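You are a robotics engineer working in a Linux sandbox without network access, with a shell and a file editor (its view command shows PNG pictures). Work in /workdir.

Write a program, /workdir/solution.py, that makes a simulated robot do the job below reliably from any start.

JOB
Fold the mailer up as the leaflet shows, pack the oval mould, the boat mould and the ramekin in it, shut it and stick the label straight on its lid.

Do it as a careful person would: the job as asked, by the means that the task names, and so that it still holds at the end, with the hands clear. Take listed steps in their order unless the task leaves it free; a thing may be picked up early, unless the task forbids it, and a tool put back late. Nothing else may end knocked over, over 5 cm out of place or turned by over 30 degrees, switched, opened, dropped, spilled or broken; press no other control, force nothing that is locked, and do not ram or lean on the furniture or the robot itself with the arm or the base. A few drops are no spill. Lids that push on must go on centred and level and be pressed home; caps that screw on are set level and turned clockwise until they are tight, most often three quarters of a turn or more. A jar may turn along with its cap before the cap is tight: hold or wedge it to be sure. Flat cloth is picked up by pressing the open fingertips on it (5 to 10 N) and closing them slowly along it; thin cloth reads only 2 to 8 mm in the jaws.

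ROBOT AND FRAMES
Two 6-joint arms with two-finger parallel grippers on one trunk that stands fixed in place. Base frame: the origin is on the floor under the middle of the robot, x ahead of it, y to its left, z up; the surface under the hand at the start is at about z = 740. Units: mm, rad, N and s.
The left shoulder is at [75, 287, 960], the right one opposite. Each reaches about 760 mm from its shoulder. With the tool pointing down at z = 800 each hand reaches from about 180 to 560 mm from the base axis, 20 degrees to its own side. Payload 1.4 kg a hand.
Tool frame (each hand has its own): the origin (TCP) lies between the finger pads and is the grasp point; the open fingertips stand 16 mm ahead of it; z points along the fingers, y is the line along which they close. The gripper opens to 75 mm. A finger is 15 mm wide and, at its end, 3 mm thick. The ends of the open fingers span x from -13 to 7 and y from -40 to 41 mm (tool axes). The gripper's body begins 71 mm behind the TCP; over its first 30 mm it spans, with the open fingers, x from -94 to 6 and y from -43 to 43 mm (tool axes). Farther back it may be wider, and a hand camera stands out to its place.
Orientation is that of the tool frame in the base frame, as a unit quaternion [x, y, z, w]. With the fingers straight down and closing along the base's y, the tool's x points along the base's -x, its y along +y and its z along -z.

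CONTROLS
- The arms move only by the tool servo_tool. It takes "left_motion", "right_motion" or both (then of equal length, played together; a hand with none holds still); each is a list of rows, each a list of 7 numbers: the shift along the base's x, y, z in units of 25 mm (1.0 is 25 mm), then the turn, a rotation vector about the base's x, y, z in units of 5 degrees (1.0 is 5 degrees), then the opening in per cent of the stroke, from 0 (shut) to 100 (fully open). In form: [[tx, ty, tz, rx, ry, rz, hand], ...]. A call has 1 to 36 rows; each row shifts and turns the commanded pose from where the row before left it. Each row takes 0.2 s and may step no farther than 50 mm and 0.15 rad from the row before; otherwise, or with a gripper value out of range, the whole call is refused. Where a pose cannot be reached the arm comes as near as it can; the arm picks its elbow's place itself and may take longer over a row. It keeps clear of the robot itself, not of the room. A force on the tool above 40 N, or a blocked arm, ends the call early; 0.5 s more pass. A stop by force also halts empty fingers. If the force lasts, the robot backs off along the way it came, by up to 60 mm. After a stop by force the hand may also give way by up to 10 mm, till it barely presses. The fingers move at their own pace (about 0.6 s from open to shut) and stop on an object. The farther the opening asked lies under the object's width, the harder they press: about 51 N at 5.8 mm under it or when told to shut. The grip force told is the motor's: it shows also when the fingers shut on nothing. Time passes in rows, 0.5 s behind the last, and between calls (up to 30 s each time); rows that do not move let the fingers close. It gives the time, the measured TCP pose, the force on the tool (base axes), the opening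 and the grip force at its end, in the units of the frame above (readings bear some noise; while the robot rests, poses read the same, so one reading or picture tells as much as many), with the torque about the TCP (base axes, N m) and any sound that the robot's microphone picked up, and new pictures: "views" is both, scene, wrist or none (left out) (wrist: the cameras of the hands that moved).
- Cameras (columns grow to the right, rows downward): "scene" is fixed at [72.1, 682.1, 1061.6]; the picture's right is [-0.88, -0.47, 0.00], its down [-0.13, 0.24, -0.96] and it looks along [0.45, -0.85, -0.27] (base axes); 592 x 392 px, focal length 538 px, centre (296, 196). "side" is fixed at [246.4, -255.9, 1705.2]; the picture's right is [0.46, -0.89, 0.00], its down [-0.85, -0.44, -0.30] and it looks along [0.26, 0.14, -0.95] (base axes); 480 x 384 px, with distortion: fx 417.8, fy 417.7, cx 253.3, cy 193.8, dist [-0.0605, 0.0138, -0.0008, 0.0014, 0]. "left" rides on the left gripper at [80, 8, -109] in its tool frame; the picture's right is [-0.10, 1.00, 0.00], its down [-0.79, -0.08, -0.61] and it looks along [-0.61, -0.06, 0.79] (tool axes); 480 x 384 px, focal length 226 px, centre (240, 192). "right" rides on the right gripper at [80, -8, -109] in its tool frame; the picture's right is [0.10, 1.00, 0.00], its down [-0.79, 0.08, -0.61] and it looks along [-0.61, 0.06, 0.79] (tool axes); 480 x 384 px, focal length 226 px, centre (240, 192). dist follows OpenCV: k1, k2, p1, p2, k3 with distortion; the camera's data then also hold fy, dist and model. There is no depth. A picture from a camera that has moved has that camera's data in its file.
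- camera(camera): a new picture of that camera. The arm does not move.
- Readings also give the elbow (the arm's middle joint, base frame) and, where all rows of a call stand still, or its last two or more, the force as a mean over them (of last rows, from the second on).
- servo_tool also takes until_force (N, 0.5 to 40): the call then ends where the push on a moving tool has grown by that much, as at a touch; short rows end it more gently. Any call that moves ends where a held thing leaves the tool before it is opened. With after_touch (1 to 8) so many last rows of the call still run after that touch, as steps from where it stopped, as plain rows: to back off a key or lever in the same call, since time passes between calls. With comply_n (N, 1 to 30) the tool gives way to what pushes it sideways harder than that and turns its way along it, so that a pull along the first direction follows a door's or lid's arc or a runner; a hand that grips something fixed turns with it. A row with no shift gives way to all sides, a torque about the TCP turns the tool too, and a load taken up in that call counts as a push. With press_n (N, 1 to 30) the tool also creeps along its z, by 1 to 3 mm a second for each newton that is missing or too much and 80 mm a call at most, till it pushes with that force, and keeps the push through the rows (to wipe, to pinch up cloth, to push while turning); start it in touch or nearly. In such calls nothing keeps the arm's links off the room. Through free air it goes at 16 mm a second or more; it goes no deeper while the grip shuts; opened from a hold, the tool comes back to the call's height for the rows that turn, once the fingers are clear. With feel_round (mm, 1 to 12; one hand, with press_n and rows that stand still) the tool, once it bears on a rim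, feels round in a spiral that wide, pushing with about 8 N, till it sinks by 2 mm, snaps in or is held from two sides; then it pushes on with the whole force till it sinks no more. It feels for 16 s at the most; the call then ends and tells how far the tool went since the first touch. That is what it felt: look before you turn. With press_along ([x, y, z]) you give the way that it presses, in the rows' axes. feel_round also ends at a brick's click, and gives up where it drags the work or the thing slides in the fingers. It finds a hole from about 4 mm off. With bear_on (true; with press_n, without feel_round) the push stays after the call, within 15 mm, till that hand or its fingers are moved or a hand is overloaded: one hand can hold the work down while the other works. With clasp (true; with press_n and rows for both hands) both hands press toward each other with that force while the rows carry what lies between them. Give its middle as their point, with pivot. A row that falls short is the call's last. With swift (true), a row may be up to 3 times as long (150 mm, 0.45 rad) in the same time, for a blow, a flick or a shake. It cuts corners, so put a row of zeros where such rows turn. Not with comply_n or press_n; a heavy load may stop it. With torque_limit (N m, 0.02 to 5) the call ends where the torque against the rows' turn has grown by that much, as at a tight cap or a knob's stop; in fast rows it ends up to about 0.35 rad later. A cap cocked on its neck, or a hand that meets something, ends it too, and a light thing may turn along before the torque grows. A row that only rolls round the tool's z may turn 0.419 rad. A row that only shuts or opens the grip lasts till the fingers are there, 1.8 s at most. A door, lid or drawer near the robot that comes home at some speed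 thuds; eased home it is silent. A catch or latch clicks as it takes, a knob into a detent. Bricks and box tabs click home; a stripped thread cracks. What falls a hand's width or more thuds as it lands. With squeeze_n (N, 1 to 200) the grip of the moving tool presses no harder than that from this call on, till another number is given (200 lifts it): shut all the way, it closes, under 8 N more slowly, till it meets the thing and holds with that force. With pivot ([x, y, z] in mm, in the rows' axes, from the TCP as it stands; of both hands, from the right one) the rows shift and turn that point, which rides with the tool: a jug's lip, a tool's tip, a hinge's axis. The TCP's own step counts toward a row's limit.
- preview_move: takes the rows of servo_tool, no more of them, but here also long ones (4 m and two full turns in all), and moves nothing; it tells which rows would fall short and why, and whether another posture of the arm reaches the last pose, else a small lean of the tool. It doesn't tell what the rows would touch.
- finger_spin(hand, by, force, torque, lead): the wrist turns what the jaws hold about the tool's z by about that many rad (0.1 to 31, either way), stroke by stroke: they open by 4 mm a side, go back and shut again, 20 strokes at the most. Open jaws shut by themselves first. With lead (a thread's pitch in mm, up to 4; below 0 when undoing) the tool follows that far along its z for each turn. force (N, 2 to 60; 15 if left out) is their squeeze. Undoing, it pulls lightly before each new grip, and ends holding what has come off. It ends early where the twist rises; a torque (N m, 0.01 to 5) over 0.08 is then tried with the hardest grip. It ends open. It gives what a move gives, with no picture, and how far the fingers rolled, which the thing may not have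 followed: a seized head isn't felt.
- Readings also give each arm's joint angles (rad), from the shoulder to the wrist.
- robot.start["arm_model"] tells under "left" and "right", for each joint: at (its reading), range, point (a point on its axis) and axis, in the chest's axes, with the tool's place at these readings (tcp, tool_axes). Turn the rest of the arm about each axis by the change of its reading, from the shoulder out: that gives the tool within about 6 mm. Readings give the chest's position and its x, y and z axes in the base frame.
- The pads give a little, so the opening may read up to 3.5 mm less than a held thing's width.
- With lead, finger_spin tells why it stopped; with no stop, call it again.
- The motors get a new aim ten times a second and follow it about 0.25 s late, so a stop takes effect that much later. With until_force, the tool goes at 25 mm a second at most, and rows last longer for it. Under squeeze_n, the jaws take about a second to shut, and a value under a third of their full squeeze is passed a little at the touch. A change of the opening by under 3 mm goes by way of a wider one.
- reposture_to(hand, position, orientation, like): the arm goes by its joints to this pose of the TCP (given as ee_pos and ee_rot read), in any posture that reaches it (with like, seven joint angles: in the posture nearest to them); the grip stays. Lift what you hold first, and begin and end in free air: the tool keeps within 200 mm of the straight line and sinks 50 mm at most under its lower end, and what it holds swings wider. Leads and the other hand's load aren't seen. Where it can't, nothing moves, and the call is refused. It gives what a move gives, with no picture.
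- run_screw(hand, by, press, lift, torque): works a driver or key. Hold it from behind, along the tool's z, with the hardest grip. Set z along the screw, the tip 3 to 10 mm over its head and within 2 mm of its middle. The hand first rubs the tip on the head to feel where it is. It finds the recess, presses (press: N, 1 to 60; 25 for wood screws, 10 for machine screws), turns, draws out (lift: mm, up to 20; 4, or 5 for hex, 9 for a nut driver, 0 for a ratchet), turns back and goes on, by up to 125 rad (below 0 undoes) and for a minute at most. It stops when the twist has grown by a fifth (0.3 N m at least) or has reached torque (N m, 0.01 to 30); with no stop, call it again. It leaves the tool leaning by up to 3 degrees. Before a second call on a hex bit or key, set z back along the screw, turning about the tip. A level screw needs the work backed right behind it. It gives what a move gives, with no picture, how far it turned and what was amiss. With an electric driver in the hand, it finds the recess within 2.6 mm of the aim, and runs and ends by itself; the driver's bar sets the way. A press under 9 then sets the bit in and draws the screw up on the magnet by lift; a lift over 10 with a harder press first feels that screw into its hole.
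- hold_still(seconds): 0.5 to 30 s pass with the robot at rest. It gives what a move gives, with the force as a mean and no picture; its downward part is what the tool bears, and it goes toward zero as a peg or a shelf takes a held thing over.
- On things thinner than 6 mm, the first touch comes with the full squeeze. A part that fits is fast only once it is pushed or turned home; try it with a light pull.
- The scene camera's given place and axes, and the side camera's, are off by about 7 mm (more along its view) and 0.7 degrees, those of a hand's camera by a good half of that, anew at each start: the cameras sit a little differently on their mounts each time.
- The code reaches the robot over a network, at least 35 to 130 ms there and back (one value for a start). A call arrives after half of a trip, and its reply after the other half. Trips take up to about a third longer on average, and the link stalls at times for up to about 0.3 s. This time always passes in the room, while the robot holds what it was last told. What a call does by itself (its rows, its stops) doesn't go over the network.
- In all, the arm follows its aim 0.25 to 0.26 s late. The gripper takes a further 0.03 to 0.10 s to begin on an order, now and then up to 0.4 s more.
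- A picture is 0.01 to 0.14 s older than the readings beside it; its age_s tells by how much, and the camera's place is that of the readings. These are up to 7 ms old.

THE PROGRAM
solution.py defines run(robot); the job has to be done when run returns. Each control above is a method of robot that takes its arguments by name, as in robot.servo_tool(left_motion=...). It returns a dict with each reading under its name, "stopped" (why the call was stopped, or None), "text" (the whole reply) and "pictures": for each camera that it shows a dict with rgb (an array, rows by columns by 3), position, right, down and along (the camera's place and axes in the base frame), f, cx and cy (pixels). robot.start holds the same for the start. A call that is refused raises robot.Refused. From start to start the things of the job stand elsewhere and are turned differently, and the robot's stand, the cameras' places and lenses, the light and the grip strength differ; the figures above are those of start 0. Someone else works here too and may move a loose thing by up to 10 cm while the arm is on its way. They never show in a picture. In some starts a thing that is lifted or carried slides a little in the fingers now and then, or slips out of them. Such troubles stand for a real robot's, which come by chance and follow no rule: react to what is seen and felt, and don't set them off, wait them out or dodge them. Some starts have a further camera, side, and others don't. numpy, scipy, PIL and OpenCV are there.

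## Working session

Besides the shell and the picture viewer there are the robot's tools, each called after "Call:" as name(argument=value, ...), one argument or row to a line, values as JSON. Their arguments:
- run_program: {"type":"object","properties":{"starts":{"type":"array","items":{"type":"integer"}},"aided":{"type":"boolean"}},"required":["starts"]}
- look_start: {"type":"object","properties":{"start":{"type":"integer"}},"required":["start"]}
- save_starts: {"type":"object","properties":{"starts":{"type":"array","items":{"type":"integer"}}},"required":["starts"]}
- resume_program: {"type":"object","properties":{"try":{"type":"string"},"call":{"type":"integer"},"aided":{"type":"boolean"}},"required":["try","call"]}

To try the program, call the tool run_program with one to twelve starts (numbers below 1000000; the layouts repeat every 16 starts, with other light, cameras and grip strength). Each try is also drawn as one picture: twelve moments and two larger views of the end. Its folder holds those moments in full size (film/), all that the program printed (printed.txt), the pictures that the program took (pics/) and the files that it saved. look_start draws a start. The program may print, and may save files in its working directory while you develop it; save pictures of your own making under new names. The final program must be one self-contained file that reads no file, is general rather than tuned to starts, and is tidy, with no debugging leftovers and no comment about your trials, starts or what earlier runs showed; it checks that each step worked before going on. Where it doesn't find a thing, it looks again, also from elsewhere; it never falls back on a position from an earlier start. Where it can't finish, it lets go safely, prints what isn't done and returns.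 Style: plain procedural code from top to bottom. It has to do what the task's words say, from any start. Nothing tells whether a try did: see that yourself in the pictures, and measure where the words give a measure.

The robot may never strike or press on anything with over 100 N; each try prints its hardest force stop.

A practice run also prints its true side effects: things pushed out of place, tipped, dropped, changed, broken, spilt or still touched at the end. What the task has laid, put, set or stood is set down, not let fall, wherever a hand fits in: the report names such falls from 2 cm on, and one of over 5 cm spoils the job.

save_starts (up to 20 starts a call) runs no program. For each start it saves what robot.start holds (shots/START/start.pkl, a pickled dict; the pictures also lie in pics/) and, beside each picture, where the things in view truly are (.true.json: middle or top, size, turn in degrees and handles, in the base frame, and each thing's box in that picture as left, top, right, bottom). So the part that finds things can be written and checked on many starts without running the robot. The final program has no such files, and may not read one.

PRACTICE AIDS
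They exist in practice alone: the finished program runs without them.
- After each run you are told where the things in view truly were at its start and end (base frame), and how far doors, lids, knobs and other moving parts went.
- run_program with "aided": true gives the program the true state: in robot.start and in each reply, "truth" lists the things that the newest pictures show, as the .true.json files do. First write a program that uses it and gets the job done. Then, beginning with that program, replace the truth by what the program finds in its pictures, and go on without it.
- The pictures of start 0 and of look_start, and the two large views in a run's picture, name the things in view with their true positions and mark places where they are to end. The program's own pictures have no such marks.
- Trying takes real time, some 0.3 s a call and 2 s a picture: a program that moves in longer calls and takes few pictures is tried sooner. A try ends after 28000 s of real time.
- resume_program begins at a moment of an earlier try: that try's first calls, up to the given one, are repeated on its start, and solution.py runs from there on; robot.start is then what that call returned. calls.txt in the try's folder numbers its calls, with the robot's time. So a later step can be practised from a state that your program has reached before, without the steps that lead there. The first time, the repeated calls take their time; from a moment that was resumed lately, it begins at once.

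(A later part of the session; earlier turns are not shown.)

```bash
cd /workdir && cat seen.py begin.py pre.py label.py
```

```text
from ops import *
from room import *
import pickle
VIEW=key((18,18,45),[-50,100,130])
OUT=key((10,40,45),[-20,190,130])
def brownness(rgb):
    a=balanced(rgb); return np.minimum(a[...,0]-a[...,2],4*(a[...,0]-a[...,1]))
def fit_box(v,B,ang):
    """the box's pose that matches its outline in a picture: the share of the outline that does, the pose, the folds and the camera in the box's frame"""
    names=NAMES[1:]; start=np.array([ang.get(n,0.) for n in names]); x=np.zeros(9+len(names))
    spread=np.r_[8,8,4,[0.3]*3,[1.5]*3,[7 if ang.get(n) else 3 for n in names]]; moved=lambda x:B@pose(rotv([0,0,np.radians(x[2])]),[x[0],x[1],0])
    model=lambda x:(frames(dict(zip(names,start+x[9:]))),inv(moved(x))@nudge(v['C'],x[3:9]))
    for reach in(18,14,10,7,5,3,2,2):
        m=match_edges(v,*model(x),reach); w=2/reach/np.sqrt(1+(edge_gaps(*model(x),m)/(reach/3))**2)
        x=solve(lambda x:np.r_[edge_gaps(*model(x),m)*w,x/spread],x,1,0.01)
    return (np.abs(edge_gaps(*model(x),m))<1).sum()/max(m[4],60),moved(x),dict(zip(names,start+x[9:])),model(x)[1]
def search_box(v,B,ang):
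    """poses far and wide round B at which the box would cover the card in the picture"""
    F=frames(ang)[SAMP[::5,0].astype(int)]; P=np.einsum('ijk,ik->ij',F[:,:3,:2],SAMP[::5,1:3]-4*SAMP[::5,3:5])+F[:,:3,3]
    card=np.where(v['mask']>0,0.6,colours(v['rgb'])[0]); g=np.stack(np.meshgrid(*[np.arange(-120,121,10.)]*2,[0]),-1).reshape(-1,1,3); found=[]
    for a in range(-30,31,10):
        u=proj(v['C'],at(B@turned(a),P)+g); score=map_coordinates(card,[u[...,1],u[...,0]],order=0,cval=0.6).mean(1)
        found.append((score.max(),shifted(B@turned(a),g[score.argmax(),0])))
    return [B for _,B in sorted(found,key=lambda f:-f[0])[:3]]
def sight_box(v):
    """the best fit of the box in a picture, first where it was last and then round about"""
    v['f']=brownness(v['rgb']); fit=fit_box(v,S['box'],S['ang'])
    if fit[0]>0.5: return fit
    other=max((fit_box(v,B,S['ang']) for B in search_box(v,S['box'],S['ang'])),key=lambda f:f[0])
    return other if other[0]>fit[0]+0.1 else fit
def silhouette(C,ang):
    mask=np.zeros((384,480),np.uint8)
    draw_hulls(mask,C,[at(T,np.c_[poly,np.full(len(poly),THICK/2)]) for T,poly in zip(frames(ang),POLY)]); return mask
def fold_seen(v,fit,name):
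    """a panel's angle: as fitted, unless card shows where it would stand at a smaller one"""
    _,_,ang,C=fit; votes=np.where(colours(v['rgb'])[0],1,-2)*(cv2.dilate(silhouette(C,ang),np.ones((7,7)))|v['mask']==0)
    return max([(100,ang[name])]+[((votes*silhouette(C,{**ang,name:a})).sum(),a) for a in np.arange(-60,ang[name],5.)])[1]
def apart(A_,B):
    """how far two poses of the box differ at its sides"""
    return np.linalg.norm(at(A_,[[0,100,0],[0,-100,0]])-at(B,[[0,100,0],[0,-100,0]]),axis=1).max()
def observe(robot,h,slack=0,**folded):
    """look at the box with a free hand and note its pose, if that differs by more than slack; tells how far the named panels fall short of their angles"""
    S['ang'].update(folded); run_keys(robot,h,OUT,step=25,still=0); before=S['box']
    for k in(VIEW,mv(VIEW,0,30,70),mv(VIEW,-20,80,110)):
        run_keys(robot,h,k); v=look(robot,h); fit=sight_box(v)
        if fit[0]>0.35: break
    audit(robot,v,fit,folded)
    if fit[0]<=0.35: raise RuntimeError('the mailer is not to be seen')
    far=apart(fit[1],before); S['view']=v
    if far>30: go(robot,h,raised(S[h]['aim'],120))
    if far>slack: S['box']=fit[1]
    run_keys(robot,h,*[mv(OUT,z=120)]*int(far>30),OUT,step=25,still=0)
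    return max([a-fold_seen(v,fit,name) for name,a in folded.items()],default=0)
def audit(robot,v,fit,folded):
    share,B,ang,_=fit; d=inv(S['box'])@B; out=dict(v=v,B0=S['box'],a0=dict(S['ang']),folded=folded); text=''
    if dev.R[0].known and 'G' in S:
        Bt=S['G']@true_box(); e=inv(Bt)@B; out.update(B=Bt,ang=angles()); text=f"err {e[:2,3]} {heading(e):.1f} "
    print('obs',v['h'],round(share,2),'moved',d[:2,3],round(heading(d),1),text,*[f'{n}={fold_seen(v,fit,n):.0f}' for n in folded],*[f'{n}~{a:.0f}' for n,a in ang.items() if abs(a-S['ang'].get(n,0))>9])
    pickle.dump(out,open(f'obs{dev.R[0].n:03d}.pkl','wb'))
from pack import *
from seen import *
LOOKOUTS=[(R,480,-340),(L,450,230),(R,520,-200),(L,500,60),(R,400,-420),(L,330,280)]
def find_things(views):
    """tells whether the table, the label and the moulds all show in these pictures"""
    table=find_table(views); label=next((B for B in map(find_label,sorted(views,key=lambda v:v['C'][1,3])) if B is not None),None)
    if table is None or label is None: return False
    S.update(table=table,label=label,bare=bare_map(views,S['box']),moulds={})
    for name in list(MOULDS)[::-1]:
        share,B=max((find_mould(v,name) for v in views),key=lambda f:f[0]); print('found',name,share)
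        if share<0.4: return False
        S['moulds'][name]=B
    return True
def survey(robot):
    """look round till all things are found"""
    S['ang']={}
    for k,(h,x,y) in enumerate(LOOKOUTS):
        az=np.degrees(np.arctan2(y-300*SIDE[h],x-60))
        go(robot,h,raised(rest(h),40),gaze(h,az,10,0,[x,y,TABLE],380),step=40,rstep=0.13); S['views'].append(look(robot,h)); go(robot,h,rest(h),step=40,rstep=0.13)
        if k%2 and find_things(S['views']): return
    raise RuntimeError('not all things are to be seen')
def choose_places():
    """where the blank is first bent and where it is folded: clear of the neighbour, the feeder and the leaflet"""
    y=max(np.clip(at(S['table'],[100,495,0])[1],-45,0),S['label'][1,3]+325); edge=S['edge']=at(S['table'],[0,-S['table'][1,3],0])[0]
    x=np.clip(322,edge+122,edge+134) if edge<232 else np.clip(np.clip(368,edge+36,edge+84),322,390)
    S['first']=planar(x,max(y,-15),0); S['work']=planar(min(edge+155,max(edge+142,362),390),y,0); print('table',S['table'][:2,3],'first',S['first'][:2,3])
def blend(A_,B,t): return planar(*(A_[:2,3]*(1-t)+B[:2,3]*t),heading(A_)*(1-t)+heading(B)*t)
def clear_way(robot):
    """put aside the moulds that lie on the blank or in its way"""
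    poses=[blend(a,b,t) for a,b in((S['box'],S['first']),(S['first'],planar(395,S['work'][1,3],0))) for t in np.linspace(0,1,7)]
    for name in list(MOULDS)[::-1]:
        h=SEATS[name][0]
        for _ in range(4):
            if swept(at(S['moulds'][name],mould_points(name)),poses).min()>(1 if _ else 10): break
            spy(robot,h,name); park(robot,h,name,poses)
    S['wanted']=None
def see_blank(robot,h):
    B=S['box']; az=np.degrees(np.arctan2(B[1,3]-300*SIDE[h],B[0,3]-60))
    for tilt,dist in((20,260),(10,330)):
        travel(robot,h,gaze(h,az,tilt,0,at(B,[20,30*SIDE[h],0]),dist),0); v=look(robot,h)
        if measure_blank(v,B): S['box']=flatten(v['C']@inv(v['seen'])); return
    raise RuntimeError('the blank is not in sight')
def drag_hold(h,poses):
    """the hand's lean and a spot on the blank at which it has room in all these poses of the blank"""
    holds=[(att,[x,y*SIDE[h],THICK]) for x,y in((0,115),(32,115),(150,100)) for att in((5,22,45),(-5,22,80))]
    return max(holds,key=lambda hold:min(20,margin(h,[lean(h,*hold[0],at(B,hold[1])+[0,0,z]) for B in poses for z in(0,60)],0)))
def drag(robot,goal,F=7):
    """slide the flat blank under the fingertips of both hands"""
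    start=S['box']; holds={h:drag_hold(h,[start,goal]) for h in HANDS}; spots={h:holds[h][1] for h in HANDS}
    T=lambda h,B,z=0:lean(h,*holds[h][0],at(B,spots[h])+[0,0,z])
    for h in HANDS: travel(robot,h,T(h,start,60),0)
    play(robot,{h:track(h,[T(h,start,10)]) for h in HANDS}); settle(robot,HANDS,2)
    play(robot,{h:track(h,[T(h,start)],step=5,still=0)+[(T(h,start),0,np.array([0,0,-F]))]*2 for h in HANDS})
    way={h:at(goal,spots[h])-at(start,spots[h]) for h in HANDS}; pull={h:way[h]/(np.linalg.norm(way[h])+3)*0.45*F for h in HANDS}
    steps=np.linspace(0,1,int(max(map(np.linalg.norm,way.values()))/10)+2)[1:]
    for _ in range(4):
        play(robot,{h:[(T(h,blend(start,goal,t)),0,pull[h]-[0,0,F]) for t in[*steps,1]] for h in HANDS}); steps=[1]; lag={h:-miss(h)*[1,1,0] for h in HANDS}; print('drag',*lag.values(),*pull.values())
        if max(map(np.linalg.norm,lag.values()))<2.5: break
        for h in HANDS: pull[h]=pull[h]+np.clip(0.7*lag[h]/yielding(h,tip(h),lag[h]/np.linalg.norm(lag[h])),-3,3)
    play(robot,{h:track(h,[T(h,goal),T(h,goal,60)],step=15) for h in HANDS}); S['box']=goal
def straighten(robot):
    for _ in range(4):
        see_blank(robot,L); d=inv(S['first'])@S['box']; print('blank',d[:2,3],round(heading(d),1))
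        if abs(d[0,3])<7 and abs(d[1,3])<12 and abs(heading(d))<4: return
        travel(robot,L,rest(L)); drag(robot,blend(S['box'],S['first'],1.15)); travel(robot,R,rest(R))
def gauge():
    if dev.R[0].known: S['G']=S['box']@inv(true_box())
def prepare(robot):
    calibrate(robot); survey(robot); choose_places(); gauge(); mark('cal')
    clear_way(robot); mark('clear')
from begin import *
def rubkey(t,N,steep):
    """the fingertip that lifts the blank's front edge by friction, raised by t about the back crease"""
    c,s=cs(t); return key((steep,12,90),[51.5-160*c,24,160*s-0.5],75,(N*c+1.2*s,0,1.2*c-N*s))
def liftkey(t):
    """the same fingertip once the edge rests on its pad"""
    x,z=under(51.5,160,t,18,ramp(t,[35,60],[16,24])); c,s=cs(t); N=ramp(t,[35,50],[3.5,1.2])
    return key((18,20,90),[x,24,z],ramp(t,[40,60],[75,30]),(N*c,0,0.3*N*s))
def heldkey(t,w):
    c,s=cs(t); return key((18,20,90),[39.8-103*c,24,33+103*s],w)
PIN=key((-17,50,60),[92,-24,3])
def touch_edge(robot,k,N):
    """set the fingertip on the table before the front edge and slide it up against the edge"""
    run_keys(robot,L,mv(k,-7,0,25),mv(k,-7,0,8),side=-1,step=10,tol=1.5)
    run_keys(robot,L,mv(k,-7,0,8),load(mv(k,-7),(0,0,-4)),side=-1,step=4)
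    run_keys(robot,L,load(mv(k,-7),(0,0,-4)),load(k,(N+1,0,-3)),side=-1,step=2,still=2)
def lift_base(robot,N):
    """raise the blank's front half about the back crease; tells whether the fingers then hold the front wall"""
    steep=np.clip((S['box'][0,3]-318)/1.8,4,18); k=free(rubkey(0,0,steep)); log=lambda n:P(n,at_box(L,-1),W())
    travel(robot,L,kpose(L,mv(k,-3,0,70),-1)[0],75); travel(robot,R,kpose(R,mv(PIN,z=55))[0],0); press(robot,R,PIN[:3],PIN[3:5],21)
    touch_edge(robot,k,N); run_keys(robot,L,*[rubkey(t,N,steep) for t in(0,2,4,8,16,25)],side=-1,step=6); log('up')
    run_keys(robot,L,*[rubkey(t,n,steep) for t,n in((25,N),(16,N),(9,N-1))],mv(k,-7,0,22),side=-1,step=6)
    touch_edge(robot,k,N-1); log('touch'); run_keys(robot,L,*[rubkey(t,N,steep) for t in(0,2,4,8,14,20)],liftkey(35),side=-1,step=6); log('on')
    run_keys(robot,L,*[liftkey(t) for t in np.linspace(35,62,6)],heldkey(66,25),heldkey(66,10),heldkey(66,0),side=-1,step=10,still=3); P('pinch',at_box(L,-1),S['r']['left_width'],W())
    run_keys(robot,R,mv(PIN,z=12),key((0,42,70),[105,90,70]),key((5,40,90),[60,150,130]),step=20)
    return on_card(L)
def prefold(robot):
    """bend the front wall up by lifting the base with it and laying the base down again"""
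    for N in(5 if S['first'][0,3]<S['edge']+100 else 6.5,6.5,8,7,8):
        straighten(robot); mark('straight')
        if lift_base(robot,N): break
        travel(robot,R,rest(R))
    else: raise RuntimeError('the front edge cannot be lifted')
    run_keys(robot,L,*[heldkey(t,0) for t in np.linspace(66,0,8)],side=-1,step=12); P('down',at_box(L,-1),W())
    S['box']=shifted(S['box'],bv([7,0,0])); carry(robot,L,S['work']); mark('pre')
from pre import *
def pinch_pose(B,x,z,y=0):
    """the tool's pose for a flat pinch at the near end of a label that lies along B's x"""
    Rm=rotv([0,np.radians(36),0])@tool(-30,90,-90,[0,0,0])[:3,:3]; return B@pose(Rm,np.array([x,y,z])-Rm@TIP)
HELD=inv(pinch_pose(np.eye(4),0,0))@pose(rotv([0,np.radians(36),0]),[0,0,0])@pose(np.eye(3),[29,0,0])
def tell(name):
    if not dev.R[0].known: return
    a=thing('label'); b=true_box(); print(name,at(inv(b),a['centre']),'yaw',round(a['yaw']+90-heading(b)),a['tilt'],a['foot_top_z'],'tip',where(R),where(L),b[:2,3])
def keep(v,name,B):
    im=v['rgb'].copy()
    for u in proj(v['C'],at(B,np.c_[label_outline()[0],np.zeros(48)])): cv2.circle(im,tuple(np.int32(u+0.5)),0,(255,0,0),-1)
    cv2.imwrite(name+'.png',im[...,::-1]); pickle.dump((v,B),open(name+'.pkl','wb'))
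def seek_label(robot):
    for dist in(230,290):
        for T in lookouts(R,S['label'][:3,3],dist):
            travel(robot,R,T,75); B=find_label(look(robot,R))
            if B is not None: S['label']=B; return
    raise RuntimeError('the label is not to be seen')
def take_label(robot):
    """pinch the end of the label that stands out of the feeder and peel the label off"""
    for _ in range(3):
        seek_label(robot); B=S['label']; travel(robot,R,pinch_pose(B,-75,70,10),24); go(robot,R,pinch_pose(B,-62,18,8),step=15)
        B=fit_label(look(robot,R),B,(9,5,4,2,2))
        if B is None: go(robot,R,pinch_pose(S['label'],-75,70,10)); print('no refit'); continue
        print('refit',(inv(S['label'])@B)[:3,3],heading(inv(S['label'])@B))
        go(robot,R,pinch_pose(B,-44,5),step=10,tol=1.5); go(robot,R,pinch_pose(B,-29,4),step=5,tol=1); jaw(robot,R,0)
        go(robot,R,pinch_pose(B,-27,20),pinch_pose(B,-28,45),pinch_pose(B,-40,80),step=6); go(robot,R,pinch_pose(B,-85,80),step=15); tell('taken')
        if fit_label(look(robot,R),B) is None: return
        jaw(robot,R,24)
    raise RuntimeError('the label does not come off the feeder')
ABOVE=key((-4,20,90),[40,40,170])
def see_label(robot,due,least):
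    """where the left hand's camera sees the label, in the frame where it is due"""
    v=look(robot,L); keep(v,'held' if least<0.5 else 'stuck',due); seen=fit_label(v,due,(20,14,9,5,3,2),least,0.15)
    if seen is not None: d=inv(due)@seen; return shifted(turned(np.degrees(np.arctan2(-d[0,1],d[1,1]))),[d[0,3],d[1,3],0])
def lay_label(robot):
    """touch the label's far end to the lid, roll the rest down, and draw the fingers out while the other hand pins it"""
    spot=lambda:S['box']@shifted(np.eye(4),[0,-19,61]); arc=lambda a:pinch_pose(spot(),26-57*cs(a)[0],57*cs(a)[1]+6); a=(-4,28,90); aside=key(a,[40,130,140])
    observe(robot,L,slack=9); run_keys(robot,L,OUT,aside); travel(robot,R,raised(arc(38),45)); go(robot,R,raised(arc(38),14),step=12,tol=1); tell('over')
    run_keys(robot,L,aside,ABOVE,step=25); slip=see_label(robot,true_pose(R)@HELD,0.3); trim=np.eye(4)
    if slip is not None: print('trim',slip[:2,3],heading(slip)); slip[:2,3]-=np.clip(slip[:2,3],-5,5); trim=HELD@inv(slip)@inv(HELD)
    go(robot,R,raised(arc(38),10)@trim,step=5,tol=1); go(robot,R,*[arc(t)@trim for t in(38,28,16,4)],step=4); tell('laid')
    press(robot,L,a,[25,-20],14,z=60); jaw(robot,R,8); T=S[R]['aim']
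    go(robot,R,shifted(T,bv([-24,0,0])),step=2); tell('out'); run_keys(robot,L,key(a,[25,-20,60]),key(a,[28,-20,85]),ABOVE,aside,step=20)
    go(robot,R,shifted(T,bv([-35,-30,45])),step=15); travel(robot,R,rest(R)); run_keys(robot,L,aside,ABOVE,key(a,[15,-20,85]),step=25)
    for x in(9,-9,-28):
        run_keys(robot,L,key(a,[at_box(L)[0],-20,72]),key(a,[x,-20,72]),key(a,[x,-20,60]),key(a,[x,-20,60],0,(0,0,-9)),step=6,still=2)
    run_keys(robot,L,key(a,[-28,-20,75]),ABOVE,step=20); off=see_label(robot,spot(),0.6); tell('end')
    run_keys(robot,L,ABOVE,aside,step=25)
    if off is None: raise RuntimeError('the label is not seen on the lid')
    print('label',off[:2,3],heading(off))
    if np.abs(off[:2,3]).max()>20 or abs(heading(off))>10: raise RuntimeError('the label has stuck askew')
def stick_label(robot):
    take_label(robot); mark('label'); lay_label(robot)
```

```bash
cd /workdir && cat steps.py pack.py && cat edit.py mk.sh sum.sh near.sh rd.sh
```

```text
from seen import *
def under(c,r,t,lean,d=16):
    """tip of a pad that leans by lean and carries the edge of a panel of length r, hinged at c and raised by t"""
    if t<90-lean: return np.array([c-r*cs(t)[0],1.5+r*cs(t)[1]])+d*np.array([cs(lean)[1],-cs(lean)[0]])
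    return np.array([c-(r-d)*cs(t)[0],1.5+(r-d)*cs(t)[1]])
def frontkey(t,N=0,outward=0):
    x,z=under(-51.5,57,t,18,10); c,s=cs(t)
    return key((18,20,90),[x-1.5*s,24,z-1.5*c],ramp(t,[72,80,120,150],[15,25,25,15]),(N*s-outward*c,0,N*c+outward*s))
def overbend(robot,h,keyat,side,hinge,angle,N,inward):
    """press a wall nearly flat into the box, so that it springs back to upright, the fingertip keeping near its top; tells how far it went"""
    r,stuck=47,0
    for _ in range(24):
        k=keyat(angle+8,N,np.clip(0.4*(47-r),-0.2*N,0.3*N)-inward*N); play(robot,{h:path(h,[k],side,still=2)})
        x,_,z=at_box(h,side)-0.3*k[7:]-[hinge,0,1.5]; before,angle,r=angle,np.degrees(np.arctan2(z,x*np.sign(hinge)))%360+2,np.hypot(x,z)
        P('more',round(angle),'r',round(r),'N',round(N,1),S['r'][h+'_ft_force'])
        if angle<before+3: stuck+=N>=24; N=min(N+3,24)
        if not 30<r<64: return 0
        if not 90<angle<157 or stuck>2: break
    return angle
def fold_front(robot):
    """fold the front wall, which the left fingers straddle"""
    N=push(robot,L,[frontkey(t,1) for t in(72,72,95,115)],3,side=-1,most=4.5); angle=overbend(robot,L,frontkey,-1,-51.5,112,N,0)
    run_keys(robot,L,*[frontkey(t) for t in(max(angle-8,110),110,90,70)],key((18,20,90),[-80,24,80],25),key((18,25,60),[-60,110,120]),side=-1,step=15); P('off')
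    return angle
def lidkey(t):
    c,s=cs(t); dn=7*s+35*max(c,0); r=ramp(t,[30,145],[170,166])
    return key((ramp(t,[30,90],[20,0]),ramp(t,[50,90],[52,45]),ramp(t,[100,145],[0,30])),[51.5+r*c+dn*s,43,1.5+r*s-dn*c])
def backkey(b,N=0,outward=0,r=47):
    c,s=cs(b); d=ramp(r,[50,170],[3,6])
    return key((0,ramp(r,[47,170],[15,45]),ramp(r,[47,170],[45,23])),[51.5+r*c+d*s,ramp(r,[47,170],[35,43]),1.5+r*s-d*c],0,(outward*c-N*s,0,outward*s+N*c))
HOLD=key((0,40,0),[-20,136,3])
def fold_back(robot):
    """swing the lid over from behind, then slide down to the back wall and press that nearly flat"""
    k=lidkey(20); out=np.r_[0,0,0,0,40,14,0,0,0,0]
    run_keys(robot,R,key((8,35,0),[30,150,90]),key((20,42,0),[170,165,130]),k+out*2,k+out,step=25); P('by',at_box(R))
    run_keys(robot,R,k+out,k,*[lidkey(t) for t in np.linspace(30,135,11)],step=15); P('lid',at_box(R))
    run_keys(robot,R,lidkey(135),backkey(135,1,0,130),backkey(135,2,-0.5,80),step=15)
    steer(robot,R,[backkey(135,2,-0.5,80),backkey(135,2.5,-1,62),backkey(135,3,-1,50)],log=lambda n:P(n,at_box(R)))
    angle=overbend(robot,R,backkey,0,51.5,134,6,0.12)
    run_keys(robot,R,backkey(max(angle-4,140)),*[backkey(135,r=r) for r in(47,80,130)],*[lidkey(t) for t in np.linspace(135,80,6)],step=20); P('back')
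    run_keys(robot,R,lidkey(80),lidkey(80)+out*2,key((0,45,0),[100,175,120]),step=25); P('off')
    return angle
GRIP=key((3,35,90),[-53,48,30])
def on_card(h): return 1<S['r'][h+'_width']<4.5
def grip_front(robot,h):
    for _ in range(3):
        run_keys(robot,h,mv(GRIP,-7,30,55,50),mv(GRIP,-7,0,0,50),step=15,tol=2)
        run_keys(robot,h,mv(GRIP,-7,0,0,50),mv(GRIP,0,0,0,12),GRIP,still=3); P('grip',at_box(h),S['r'][h+'_width'])
        if on_card(h): return
        ungrip(robot,h); observe(robot,h)
    raise RuntimeError('the fingers miss the front wall')
def ungrip(robot,h):
    run_keys(robot,h,GRIP,mv(GRIP,-3,0,0,30),mv(GRIP,-3,35,50,30),step=20)
def earkey(sg,e,more=0):
    if sg>0:
        p,n=spot('bearL',51.5+ramp(e,[-60,-30,45,90],[24,16,16,22]),84.8+ramp(e,[-60,-30],[33,34]),-ramp(e,[-60,0,60],[14,10,6]),back=ramp(e,[-60,0,90,120,155],[86,88,88,86,84]),bearL=e)
        att=(ramp(e,[25,55,80,115,150],[0,20,42,48,53]),ramp(e,[45,122,150],[45,18,10]),0)
    else:
        p,n=spot('fearL',-51.5-24,84.8+36,-ramp(e,[-60,0,60],[14,9,6]),front=90,fearL=e)
        att=(ramp(e,[0,90,135],[20,12,6]),ramp(e,[0,60],[20,30]),90)
    return key(att,p,0,n*ramp(e,[-30,0,90,140],[0,0.8+more,1.2+more,2.6] if sg>0 else [0,1.3+more,2+more,1.8]))
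def sweep_ear(robot,h,sg,more):
    """sweep an ear round flat against its wall; tells whether the fingertip kept to its arc"""
    k=earkey(sg,-62); end=165 if sg>0 else 155
    run_keys(robot,h,*([key((0,45,0),[60,165,90]),mv(k,10,55,50),mv(k,10)] if sg>0 else [key((15,35,60),[-30,165,100]),mv(k,z=55)]),k,step=20,tol=2.5); P('at',at_box(h))
    for a,b,n,most in((-58,90,9,15),(90,end,6,12)):
        run_keys(robot,h,*[earkey(sg,e,more) for e in np.linspace(a,b,n)],step=12); P('ear',b,earkey(sg,b)[3:6],at_box(h))
        kept=np.hypot(*(at_box(h)-earkey(sg,b)[3:6])[:2])<most
        if not kept: break
    back=[earkey(sg,e) for e in(end,115,85,72)] if kept else [np.r_[earkey(sg,b)[:3],at_box(h),0,0,0,0]]
    run_keys(robot,h,*map(free,back),mv(free(back[-1]),0,15,45),step=15); P('off',W())
    return kept
LID=key((2,40,90),[52,45,135])
def grip_lid(robot,h):
    for _ in range(3):
        run_keys(robot,h,key((5,40,60),[30,190,170],75),mv(LID,5,95,75,75),mv(LID,5,w=75),step=20,tol=3)
        run_keys(robot,h,mv(LID,5,w=75),mv(LID,w=15),LID,LID,load(LID,(0,0,-5)),still=2); P('lid',at_box(h),S['r'][h+'_width'],W())
        if on_card(h): return
        ungrip_lid(robot,h); observe(robot,h)
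    raise RuntimeError('the fingers miss the lid')
def ungrip_lid(robot,h):
    run_keys(robot,h,LID,mv(LID,w=30),mv(LID,0,95,75,30),key((5,40,60),[20,190,150],30),step=25)
def anchor(h): S[h]['held']=true_pose(h)
def carry(robot,h,B):
    go(robot,h,B@inv(S['box'])@S[h]['aim'],step=10,rstep=0.04,learn=False); S['box']=B
def rolled(h,a):
    """a track for the hand that holds the front wall, on which the box rolls by a onto this hand's side"""
    c=np.array([0,88.2*SIDE[h],0]); Rm=rotv([-np.radians(a)*SIDE[h],0,0]); B=S['box']; lift=a/4*('outer'+h[0].upper() in S['ang'])
    return track(h,[B@pose(Rm,c-Rm@c+[0,0,lift])@inv(B)@S[h]['held']],step=5,rstep=0.03,still=0)
def sidekey(a):
    c,s=cs(a); r=104; d=np.interp(a,[15,60],[14,6])
    return key((np.interp(a,[20,70],[15,40]),np.interp(a,[45,90],[40,20]),0),[-8,88.2+r*c+d*s,1.5+r*s-d*c],0,(0,-s*0.8,c*0.8))
def overkey(b):
    c,s=cs(b); r=np.interp(b,[0,90],[46,48]); d=np.interp(b,[0,70],[6,1.5]); y=87-r*s+d*c
    return key((40,np.interp(b,[0,75],[20,0]),0),[-8,y,59.6+r*c+d*s],np.interp(b,[30,80],[0,64]),(0,-c*1.8,-s*1.8))
def tuckkey(b,wide=0):
    c,s=cs(b); r=42; y=81.4-r*c-1.5*s
    return key((40,0,0),[np.interp(b,[0,60],[-8,0]),y,59.6-r*s+1.5*c+ramp(b,[65,90],[0,7])],np.interp(b,[0,20,60,90],[103+wide,100+wide,92,89.9])-y,(0,0,-2*c))
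def beside(y,z): return key((20,ramp(y,[196,222],[40,30]),0),[-4,y,z])
def raise_side(robot,h):
    """roll the box so that a finger gets under a side panel, and bend that till it stays off the table"""
    o=OTHER[h]; anchor(o)
    play(robot,{h:path(h,[beside(215,130),beside(232,85)]),o:rolled(o,17)}); P('rolled',W())
    run_keys(robot,h,beside(232,85),beside(226,30),beside(195,30),beside(188,56),sidekey(42),step=12); P('under',at_box(h))
    play(robot,{h:path(h,[sidekey(t) for t in(42,51,60)]),o:rolled(o,0)}); P('60',at_box(h),W())
    run_keys(robot,h,sidekey(60),sidekey(72),*[free(sidekey(t)) for t in(55,35,22)],beside(222,32),beside(228,90),step=15)
    run_keys(robot,o,GRIP,mv(GRIP,w=10),mv(GRIP,w=10),GRIP,still=3)
    if not on_card(o): ungrip(robot,o); observe(robot,o); grip_front(robot,o)
def roll_side(robot,h):
    run_keys(robot,h,beside(215,130),beside(228,90),beside(222,24),beside(196,24),step=15); P('under',at_box(h))
    run_keys(robot,h,beside(196,24),*[sidekey(t) for t in np.linspace(24,90,8)],step=10); P('side',at_box(h),W())
    run_keys(robot,h,*[overkey(t) for t in np.linspace(0,90,10)],side=-1); P('over',overkey(90)[3:6],at_box(h,-1))
    tuck(robot,h)
    if 'click' not in S['heard']: raise RuntimeError('the '+h+' side wall does not latch')
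    run_keys(robot,h,key((30,20,0),[-20,135,110],10),step=20)
def tuck(robot,h):
    S['heard']=[]; log=lambda n:P(n,at_box(h,-1),S['r'][h+'_width'],S['r'][h+'_grip_force'],S['heard'],A(h[0].upper()+'top',h[0].upper()+'inner'))
    for wide in(0,8,12):
        run_keys(robot,h,*[tuckkey(t,wide) for t in np.linspace(0,60,4)],side=-1,step=5); log('down')
        if at_box(h,-1)[2]<45: break
        run_keys(robot,h,free(mv(tuckkey(0,12),z=5)),side=-1,still=3)
    run_keys(robot,h,*[tuckkey(t) for t in np.linspace(60,90,4)],side=-1,step=5)
    log('tuck'); k=key((40,0,0),[0,84.8,25],15); w=9.7; width=S['r'][h+'_width']
    for i in range(14):
        if 'click' in S['heard']: break
        if i: run_keys(robot,h,k)
        if i or width>10.3: width=jaw(robot,h,w)[0]
        play(robot,{h:path(h,[np.r_[k[:5],21,S[h]['grip'],0,0,-6]],still=1)}); log((round(w,1),width)); jaw(robot,h,15)
        w+=0.3*(width<9.5)-0.3*(width>10.3)
    jaw(robot,h,25); run_keys(robot,h,mv(k,w=10),mv(k,z=59,w=10),step=20); log('off')
    seat(robot,h)
def seat(robot,h):
    a=(25,45,0)
    run_keys(robot,h,key((35,10,0),[0,75,90]),key(a,[3,63,75]),key(a,[3,63,54]),key(a,[3,63,54],0,(0,0,-10)),step=10,still=2); P('seat',at_box(h),S['heard'])
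    run_keys(robot,h,key(a,[3,63,54]),key(a,[0,70,90]),step=20); P('off',S['heard'])
def W(): return A('front','back','lid')
def locate(robot,h,most=35,**folded):
    """look at the box that no hand holds, and fetch it back if it has left its place"""
    short=observe(robot,h,**folded)
    if apart(S['box'],S['work'])>most: grip_front(robot,h); carry(robot,h,S['work']); ungrip(robot,h); observe(robot,h)
    return short
def swap(robot,h):
    """this hand takes the front wall over from the other"""
    o=OTHER[h]; ungrip(robot,o); run_keys(robot,o,OUT); observe(robot,h); grip_front(robot,h)
    if apart(S['box'],S['work'])>15: carry(robot,h,S['work'])
    observe(robot,o)
def fold_walls(robot):
    observe(robot,R,front=68,back=27); press(robot,R,(8,35,0),[22,50],21); astride=key((18,20,90),[-88,24,38],45)
    for _ in range(3):
        angle=fold_front(robot); observe(robot,L,front=84,fearL=-38,fearR=-38)
        if angle>150: break
        run_keys(robot,L,mv(astride,0,40,80),mv(astride,z=50),astride,side=-1,step=15)
    else: raise RuntimeError('the front wall does not stay up')
    press(robot,L,HOLD[:3],HOLD[3:5],22); run_keys(robot,R,key((8,35,0),[22,50,20]),key((8,35,0),[30,90,70]),step=25); mark('front')
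    S['ang'].update(bearL=-38,bearR=-38)
    for most in(5,5,8,12):
        fold_back(robot)
        if observe(robot,R,back=87)<most: mark('back'); return
    raise RuntimeError('the back wall does not stay up')
def fold_ear(robot,h,sg):
    name=('bear' if sg>0 else 'fear')+h[0].upper()
    for more in(0,1.5,3,3):
        kept=sweep_ear(robot,h,sg,more)
        if observe(robot,h,**{name:87})<20 and (kept or sg>0): mark(name); return
    raise RuntimeError('an ear does not stay in')
def fold_ears(robot):
    grip_front(robot,R); run_keys(robot,L,mv(HOLD,z=15),mv(HOLD,-20,20,80)); S['work'][0,3]=np.clip(S['edge']+45,372,390); carry(robot,R,S['work']); observe(robot,L,front=89,back=90)
    grip_lid(robot,L); ungrip(robot,R); observe(robot,R); fold_ear(robot,R,1)
    ungrip_lid(robot,L); locate(robot,R,15); grip_lid(robot,R); observe(robot,L); fold_ear(robot,L,1)
    grip_front(robot,L); ungrip_lid(robot,R); observe(robot,R); fold_ear(robot,R,-1)
    swap(robot,R); fold_ear(robot,L,-1)
def fold_side(robot,h):
    t=h[0].upper()
    for _ in range(3):
        raise_side(robot,h)
        if observe(robot,h,**{'outer'+t:33})<15: break
    else: raise RuntimeError('the '+h+' side panel cannot be raised')
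    mark('raised'+t); roll_side(robot,h)
    if observe(robot,h,**{name+t:90 for name in('outer','top','inner','fear','bear')})>25: raise RuntimeError('the '+h+' side wall does not stay up')
    mark('side'+t)
def fold_sides(robot):
    fold_side(robot,L); swap(robot,L); fold_side(robot,R)
from lid import *
SEATS={'oval':(R,0,42.5,[(36,1,0)]),'boat':(L,0,-52,[(36,1,0)]),'ramekin':(L,19.5,-12,[(15,-1,0),(25,-1,0)])}
SLANTS=[(back,side,along) for back in(5,22,36,-12) for side in(1,-1) for along in(0,45,-45,90)]
def thing(n): return [a for a in dev.R[0].known.values() if n in a['name']][0]
def snap(robot,tag,name,cams):
    if not dev.R[0].known: return
    a=thing(name); b=true_box()
    print(name,tag,at(inv(b),a['centre']),'yaw',round((a['yaw']+180-heading(b))%180-90),'tilt',a['tilt'],a['foot_top_z'],S['r'][cams[0]+'_width'])
def grasp(h,name,back,side,along):
    """the tool's pose in the frame of a mould whose wall it pinches, so many degrees along the rim from the middle of a side"""
    a,b,height=MOULDS[name]; c,s=cs(along); k=side*SIDE[h]; slope,inset=(5,1.5) if a==b else (15,3)
    return shifted(turned(-k*np.degrees(np.arctan2(b*s,a*c)))@lean(h,back,side*slope,0,[0,0,height/2+0.5]),[(a-inset)*s,k*(b-inset)*c,0])
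PINCH=28
def ease(h,T):
    """how much room the arm has for a grasp, less a little for a wrist that is turned far"""
    room=margin(h,[raised(T,z) for z in(0,25,55,90)],PINCH)
    return room if room<0 else min(room,14)-abs(reach(h,T)[5])**3
def holds(h,name,B,slants):
    """the ways to take a mould, best first: their ease, the mould's frame and the grasp"""
    ways=[(B@turned(a),grasp(h,name,*slant),slant[2]) for slant in slants if name=='oval' or not slant[2] for a in range(0,360,45 if name=='ramekin' else 180)]
    return sorted(((ease(h,B@G)-abs(along)/20,B,G) for B,G,along in ways),key=lambda c:-c[0])
def swept(P,poses): return np.min([blank_gap((P[...,:2]-B[:2,3])@B[:2,:2]) for B in poses],0)
def parking(h,name,ways,poses):
    """a way to hold the mould, and a bare place off the blank's way where it can be put down and taken up again"""
    packer=SEATS[name][0]; x,y=np.moveaxis((GRID-S['table'][:2,3])@S['table'][:2,:2],-1,0)
    room=np.min([x-25,805-y,swept(GRID,poses),S['bare']+8,box_gap((GRID-S['label'][:2,3])@S['label'][:2,:2],[33,0],[72,60])-25]+[np.linalg.norm(GRID-B[:2,3],axis=-1)-MOULDS[n][0]-8 for n,B in S['moulds'].items() if n!=name],0); places=[]
    P=GRID[::4,::4][room[::4,::4]>15]; cost=np.linalg.norm(P-S['moulds'][name][:2,3],axis=1)+np.maximum(np.linalg.norm(P-[60,300*SIDE[packer]],axis=1)-450,0)
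    for a in range(-90,91,30):
        least=on_grid(room,P[:,None]+at(turned(a),mould_points(name)[:72:6])[:,:2]).min(1)
        places+=[(c-8*min(g,22),*p,a) for c,g,p in zip(cost,least,P) if g>3]
    tried=[(0,0,0)]
    for _,*p in sorted(places):
        if np.abs(np.subtract(tried,p)).max(1).min()<min(20+len(tried)/5,29): continue
        tried.append(p); B=planar(*p)
        if len(tried)>500: break
        if max(ease(packer,B@grasp(packer,name,*slant)) for slant in SEATS[name][3])<7: continue
        for way in ways:
            if ease(h,B@way[2])>7: return *way[1:],B
    raise RuntimeError('no place for the '+name)
def best(ways): return [w for w in ways[:6] if w[0]>min(ways[0][0]-2,8)]
def lookouts(h,p,dist):
    """two poses from which a hand sees a point well and has room"""
    az=np.degrees(np.arctan2(p[1]-300*SIDE[h],p[0]-60)); poses=[gaze(h,az+da,tilt,0,p,dist) for tilt in(5,20,-8,35) for da in(0,-30,30)]
    return sorted(poses,key=lambda T:-min(margin(h,[T],75),25))[:2]
def spy(robot,h,name):
    """look for a mould from above where it was last seen, then from farther off"""
    last=S['moulds'][name][:3,3]; S['wanted']=None
    for dist,most in((260,130),(340,300)):
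        for T in lookouts(h,last,dist):
            travel(robot,h,T,75); share,B=find_mould(look(robot,h),name,last,most); print('spy',share)
            if share>0.5: S['moulds'][name]=B; S['wanted']=name; return B
    raise RuntimeError('the '+name+' is not to be seen')
def pick(robot,h,name,B,G):
    """take hold of a mould; tells whether it is in the fingers"""
    travel(robot,h,raised(B@G,90),PINCH)
    for d in(35,0):
        seen,share=fit_mould(tinted(look(robot,h)),name,B,(14,9,5,3,2)); print('pick',d,round(share,2),(inv(B)@seen)[:2,3],round(heading(inv(B)@seen)))
        if share<0.4 or np.linalg.norm((seen-B)[:3,3])>(20 if d else 9): go(robot,h,raised(B@G,90)); return False
        B=S['moulds'][name]=shifted(B,(seen-B)[:3,3]) if name=='ramekin' or reach(h,seen@G) is None else seen
        go(robot,h,raised(B@G,max(d,9)),step=12,tol=2)
    go(robot,h,B@G,step=4,tol=1.5); snap(robot,'at',name,[h]); a,b=MOULDS[name][:2]
    jaw(robot,h,0); S[h]['taken']=B@G; S[h]['load']=[[*at(inv(G),[x,y,10]),12] for x in(12-a,a-12) for y in(12-b,b-12)]
    go(robot,h,raised(B@G,35),step=10); snap(robot,'up',name,[h])
    return holding(robot,h,name)
def holding(robot,h,name):
    """tells whether the mould is still held; if not, the hand opens and rises"""
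    if 1<S['r'][h+'_width']<8: return True
    S['moulds'][name]=planar(*tip(h)[:2],0); release(robot,h,PINCH); return False
def release(robot,h,w):
    jaw(robot,h,w); S[h]['load']=[]; go(robot,h,raised(S[h]['aim'],20),raised(S[h]['aim'],70),step=12)
def park(robot,h,name,poses):
    """put a mould aside, where the blank will not come and where it is easily taken up"""
    B,G,place=parking(h,name,best(holds(h,name,S['moulds'][name],SLANTS)),poses); print('park',place[:2,3],heading(place))
    if not pick(robot,h,name,B,G): return
    travel(robot,h,raised(place@G,35))
    if not holding(robot,h,name): return
    go(robot,h,raised(place@G,8),step=10,tol=2); go(robot,h,place@G,step=4,learn=False)
    release(robot,h,PINCH); S['moulds'][name]=place; snap(robot,'parked',name,[h])
def seat_pose(h,name):
    _,x,y,_=SEATS[name]; s=SIDE[h]; B=S['box']@shifted(np.eye(4),[x,y,THICK])
    if name=='ramekin': return B@turned(-90*s)
    Rm=rotv([np.radians(10)*s,0,0]); foot=np.array([0,-s*(MOULDS[name][1]-5),0])
    return B@pose(Rm,foot-Rm@foot)
def stow(robot,h,name,G):
    """carry the held mould over the side wall and set it on the box's floor"""
    s=SIDE[h]; over=lambda z,y=0:shifted(seat_pose(h,name)@G,bv([0,y,z])); beside=s*150-SEATS[name][2]
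    travel(robot,h,over(72,beside)); observe(robot,OTHER[h],slack=9)
    if not holding(robot,h,name): return False
    go(robot,h,over(72,s*12),step=20); snap(robot,'over',name,[h,'scene']); tin=name!='ramekin'
    go(robot,h,over(32,s*3*tin),step=10,tol=1.5); go(robot,h,over(6),step=6,tol=1); go(robot,h,over(0),step=3,learn=False); snap(robot,'down',name,[h,'scene'])
    jaw(robot,h,16 if tin else 11); S[h]['load']=[]; aside=-s*17*tin
    go(robot,h,over(0,aside),over(6,aside/2),over(20,aside/2),over(80),step=5,learn=False); snap(robot,'off',name,[h,'side'])
    go(robot,h,over(80,s*12),over(80,beside+s*60),step=25); return True
def packed(name):
    """how much of a mould's seat in the box looks grey in the latest view of the box"""
    v=tinted(S['view']); C=inv(S['box'])@v['C']; rim=mould_points(name)[:72]
    P=np.concatenate([rim*[k,k,1] for k in(0.3,0.6,0.9)])+[*SEATS[name][1:3],THICK]; u=proj(C,P); k=np.clip(np.int32(u),0,[479,383])
    shown=(np.abs(on_plane(C,u,61)[:,:2])<[48,78]).all(1)&(v['mask'][k[:,1],k[:,0]]==0)
    return v['grey'][k[shown,1],k[shown,0]].sum()/max(shown.sum(),20)
def gather(robot,h):
    """draw the two tins from the side walls toward the ramekin, to leave room for the lid's wings"""
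    for start,end in((49,22),(-58,-43)):
        spot=lambda y,z:key((34,8,0),[-3,y*SIDE[h],z])
        run_keys(robot,h,spot(start,95),spot(start,35),step=15,tol=2); run_keys(robot,h,spot(start,35),spot(start,12),step=8,tol=2)
        run_keys(robot,h,spot(start,12),spot(end,12),step=5,tol=2); P('gathered',at_box(h)); run_keys(robot,h,spot(end,12),spot((start+2*end)/3,20),spot((start+2*end)/3,95),step=12)
    for name in SEATS: snap(robot,'end',name,[h])
def pack_one(robot,name):
    h=SEATS[name][0]
    for _ in range(6):
        score,B,G=holds(h,name,spy(robot,h,name),SEATS[name][3])[0]; print('seen',B[:2,3],'ease',score)
        if score<4: park(robot,h,name,[S['box']])
        elif pick(robot,h,name,B,G) and stow(robot,h,name,G):
            locate(robot,h); print('packed',packed(name))
            if packed(name)>0.15: del S['moulds'][name]; mark(name); return
    raise RuntimeError('the '+name+' cannot be packed')
def pack_moulds(robot):
    S['work']=shifted(S['work'],[22,10,0]); carry(robot,L,S['work']); ungrip(robot,L); S['standing']=True; run_keys(robot,L,OUT); locate(robot,R)
    for name in SEATS:
        if name=='boat': locate(robot,L)
        pack_one(robot,name)
    gather(robot,L); run_keys(robot,L,OUT)
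def sub(f,a,b):
    s=open(f).read(); assert s.count(a)==1,(f,a,s.count(a)); open(f,'w').write(s.replace(a,b))
def block(f,first,nxt,new):
    s=open(f).read(); i=s.index(first); j=s.index(nxt,i+1) if nxt else len(s); open(f,'w').write(s[:i]+new+s[j:])
#!/bin/bash
# usage: mk.sh module func [run mark]   -> writes stub; prints call number for resume
RES=None
if [ -n "$3" ]; then RES="'/workdir/runs/$3/mark_$4.pkl'"; python3 -c "import pickle;print('resume call',pickle.load(open($RES,'rb'))[0])"; fi
cat > /workdir/solution.py <<EE
import sys,os
os.environ['OPENBLAS_NUM_THREADS']='1'
sys.path.insert(0,'/workdir')
import dev,$1
def run(robot): dev.launch(robot,$1.$2,$RES)
EE
#!/bin/bash
# short summary of the newest run(s)
n=${1:-$(ls /workdir/runs | tail -1 | cut -c1-3)}
for d in /workdir/runs/${n}_*; do echo "== $(basename $d): $(grep ' MARK _' $d/out.txt | tail -1) | $(grep -h 'Error' $d/out.txt | tail -1 | cut -c1-100) | $(grep ' END' $d/out.txt) | stops $(grep -c 'STOP.*force' $d/out.txt) notes $(grep -c NOTE $d/out.txt)"; done
#!/bin/bash
# counts of repeated attempts per start
for d in /workdir/runs/${1}_*; do f=$d/out.txt; echo "$(basename $d) blank $(grep -c ' blank \[' $f) lift $(grep -c ' pinch \[.*front' $f) front $(awk '/MARK _prefold/{f=1} /MARK front/{f=0} f' $f | grep -c ' off ') back $(grep -c ' by \[' $f) grip $(grep -c ' grip \[' $f) ear $(grep -c ' ear 90' $f) raise $(grep -c ' rolled' $f) down $(awk '/MARK _fold_ears/{f=1} /MARK _fold_sides/{f=0} f' $f | grep -c ' down \[') tries $(grep -c "^[0-9]* (.*[0-9]) \[.*\[.*\] .*top" $f) pick $(grep -c 'pick 35' $f) park $(grep -c ' park ' $f) top $(grep -c ' top \[' $f) wing $(grep -c ' flat ' $f) felt $(grep -c ' felt' $f) twist $(grep -c '(-35, 114)' $f) lab $(grep -c 'refit' $f) minobs $(grep -h ' obs ' $f |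 awk '{print $4}' | sort -n | head -1)"; done
#!/bin/bash
# rd.sh run_dir from_mark [lines]
awk "/MARK $2/{f=1} f" /workdir/runs/$1/out.txt | grep -v 'swing\|creep\|File\|\^\^\|^    \|NOTE\|NEAR' | sed 's/ @\[.*//' | cut -c1-${W:-150} | head -${3:-400}
```

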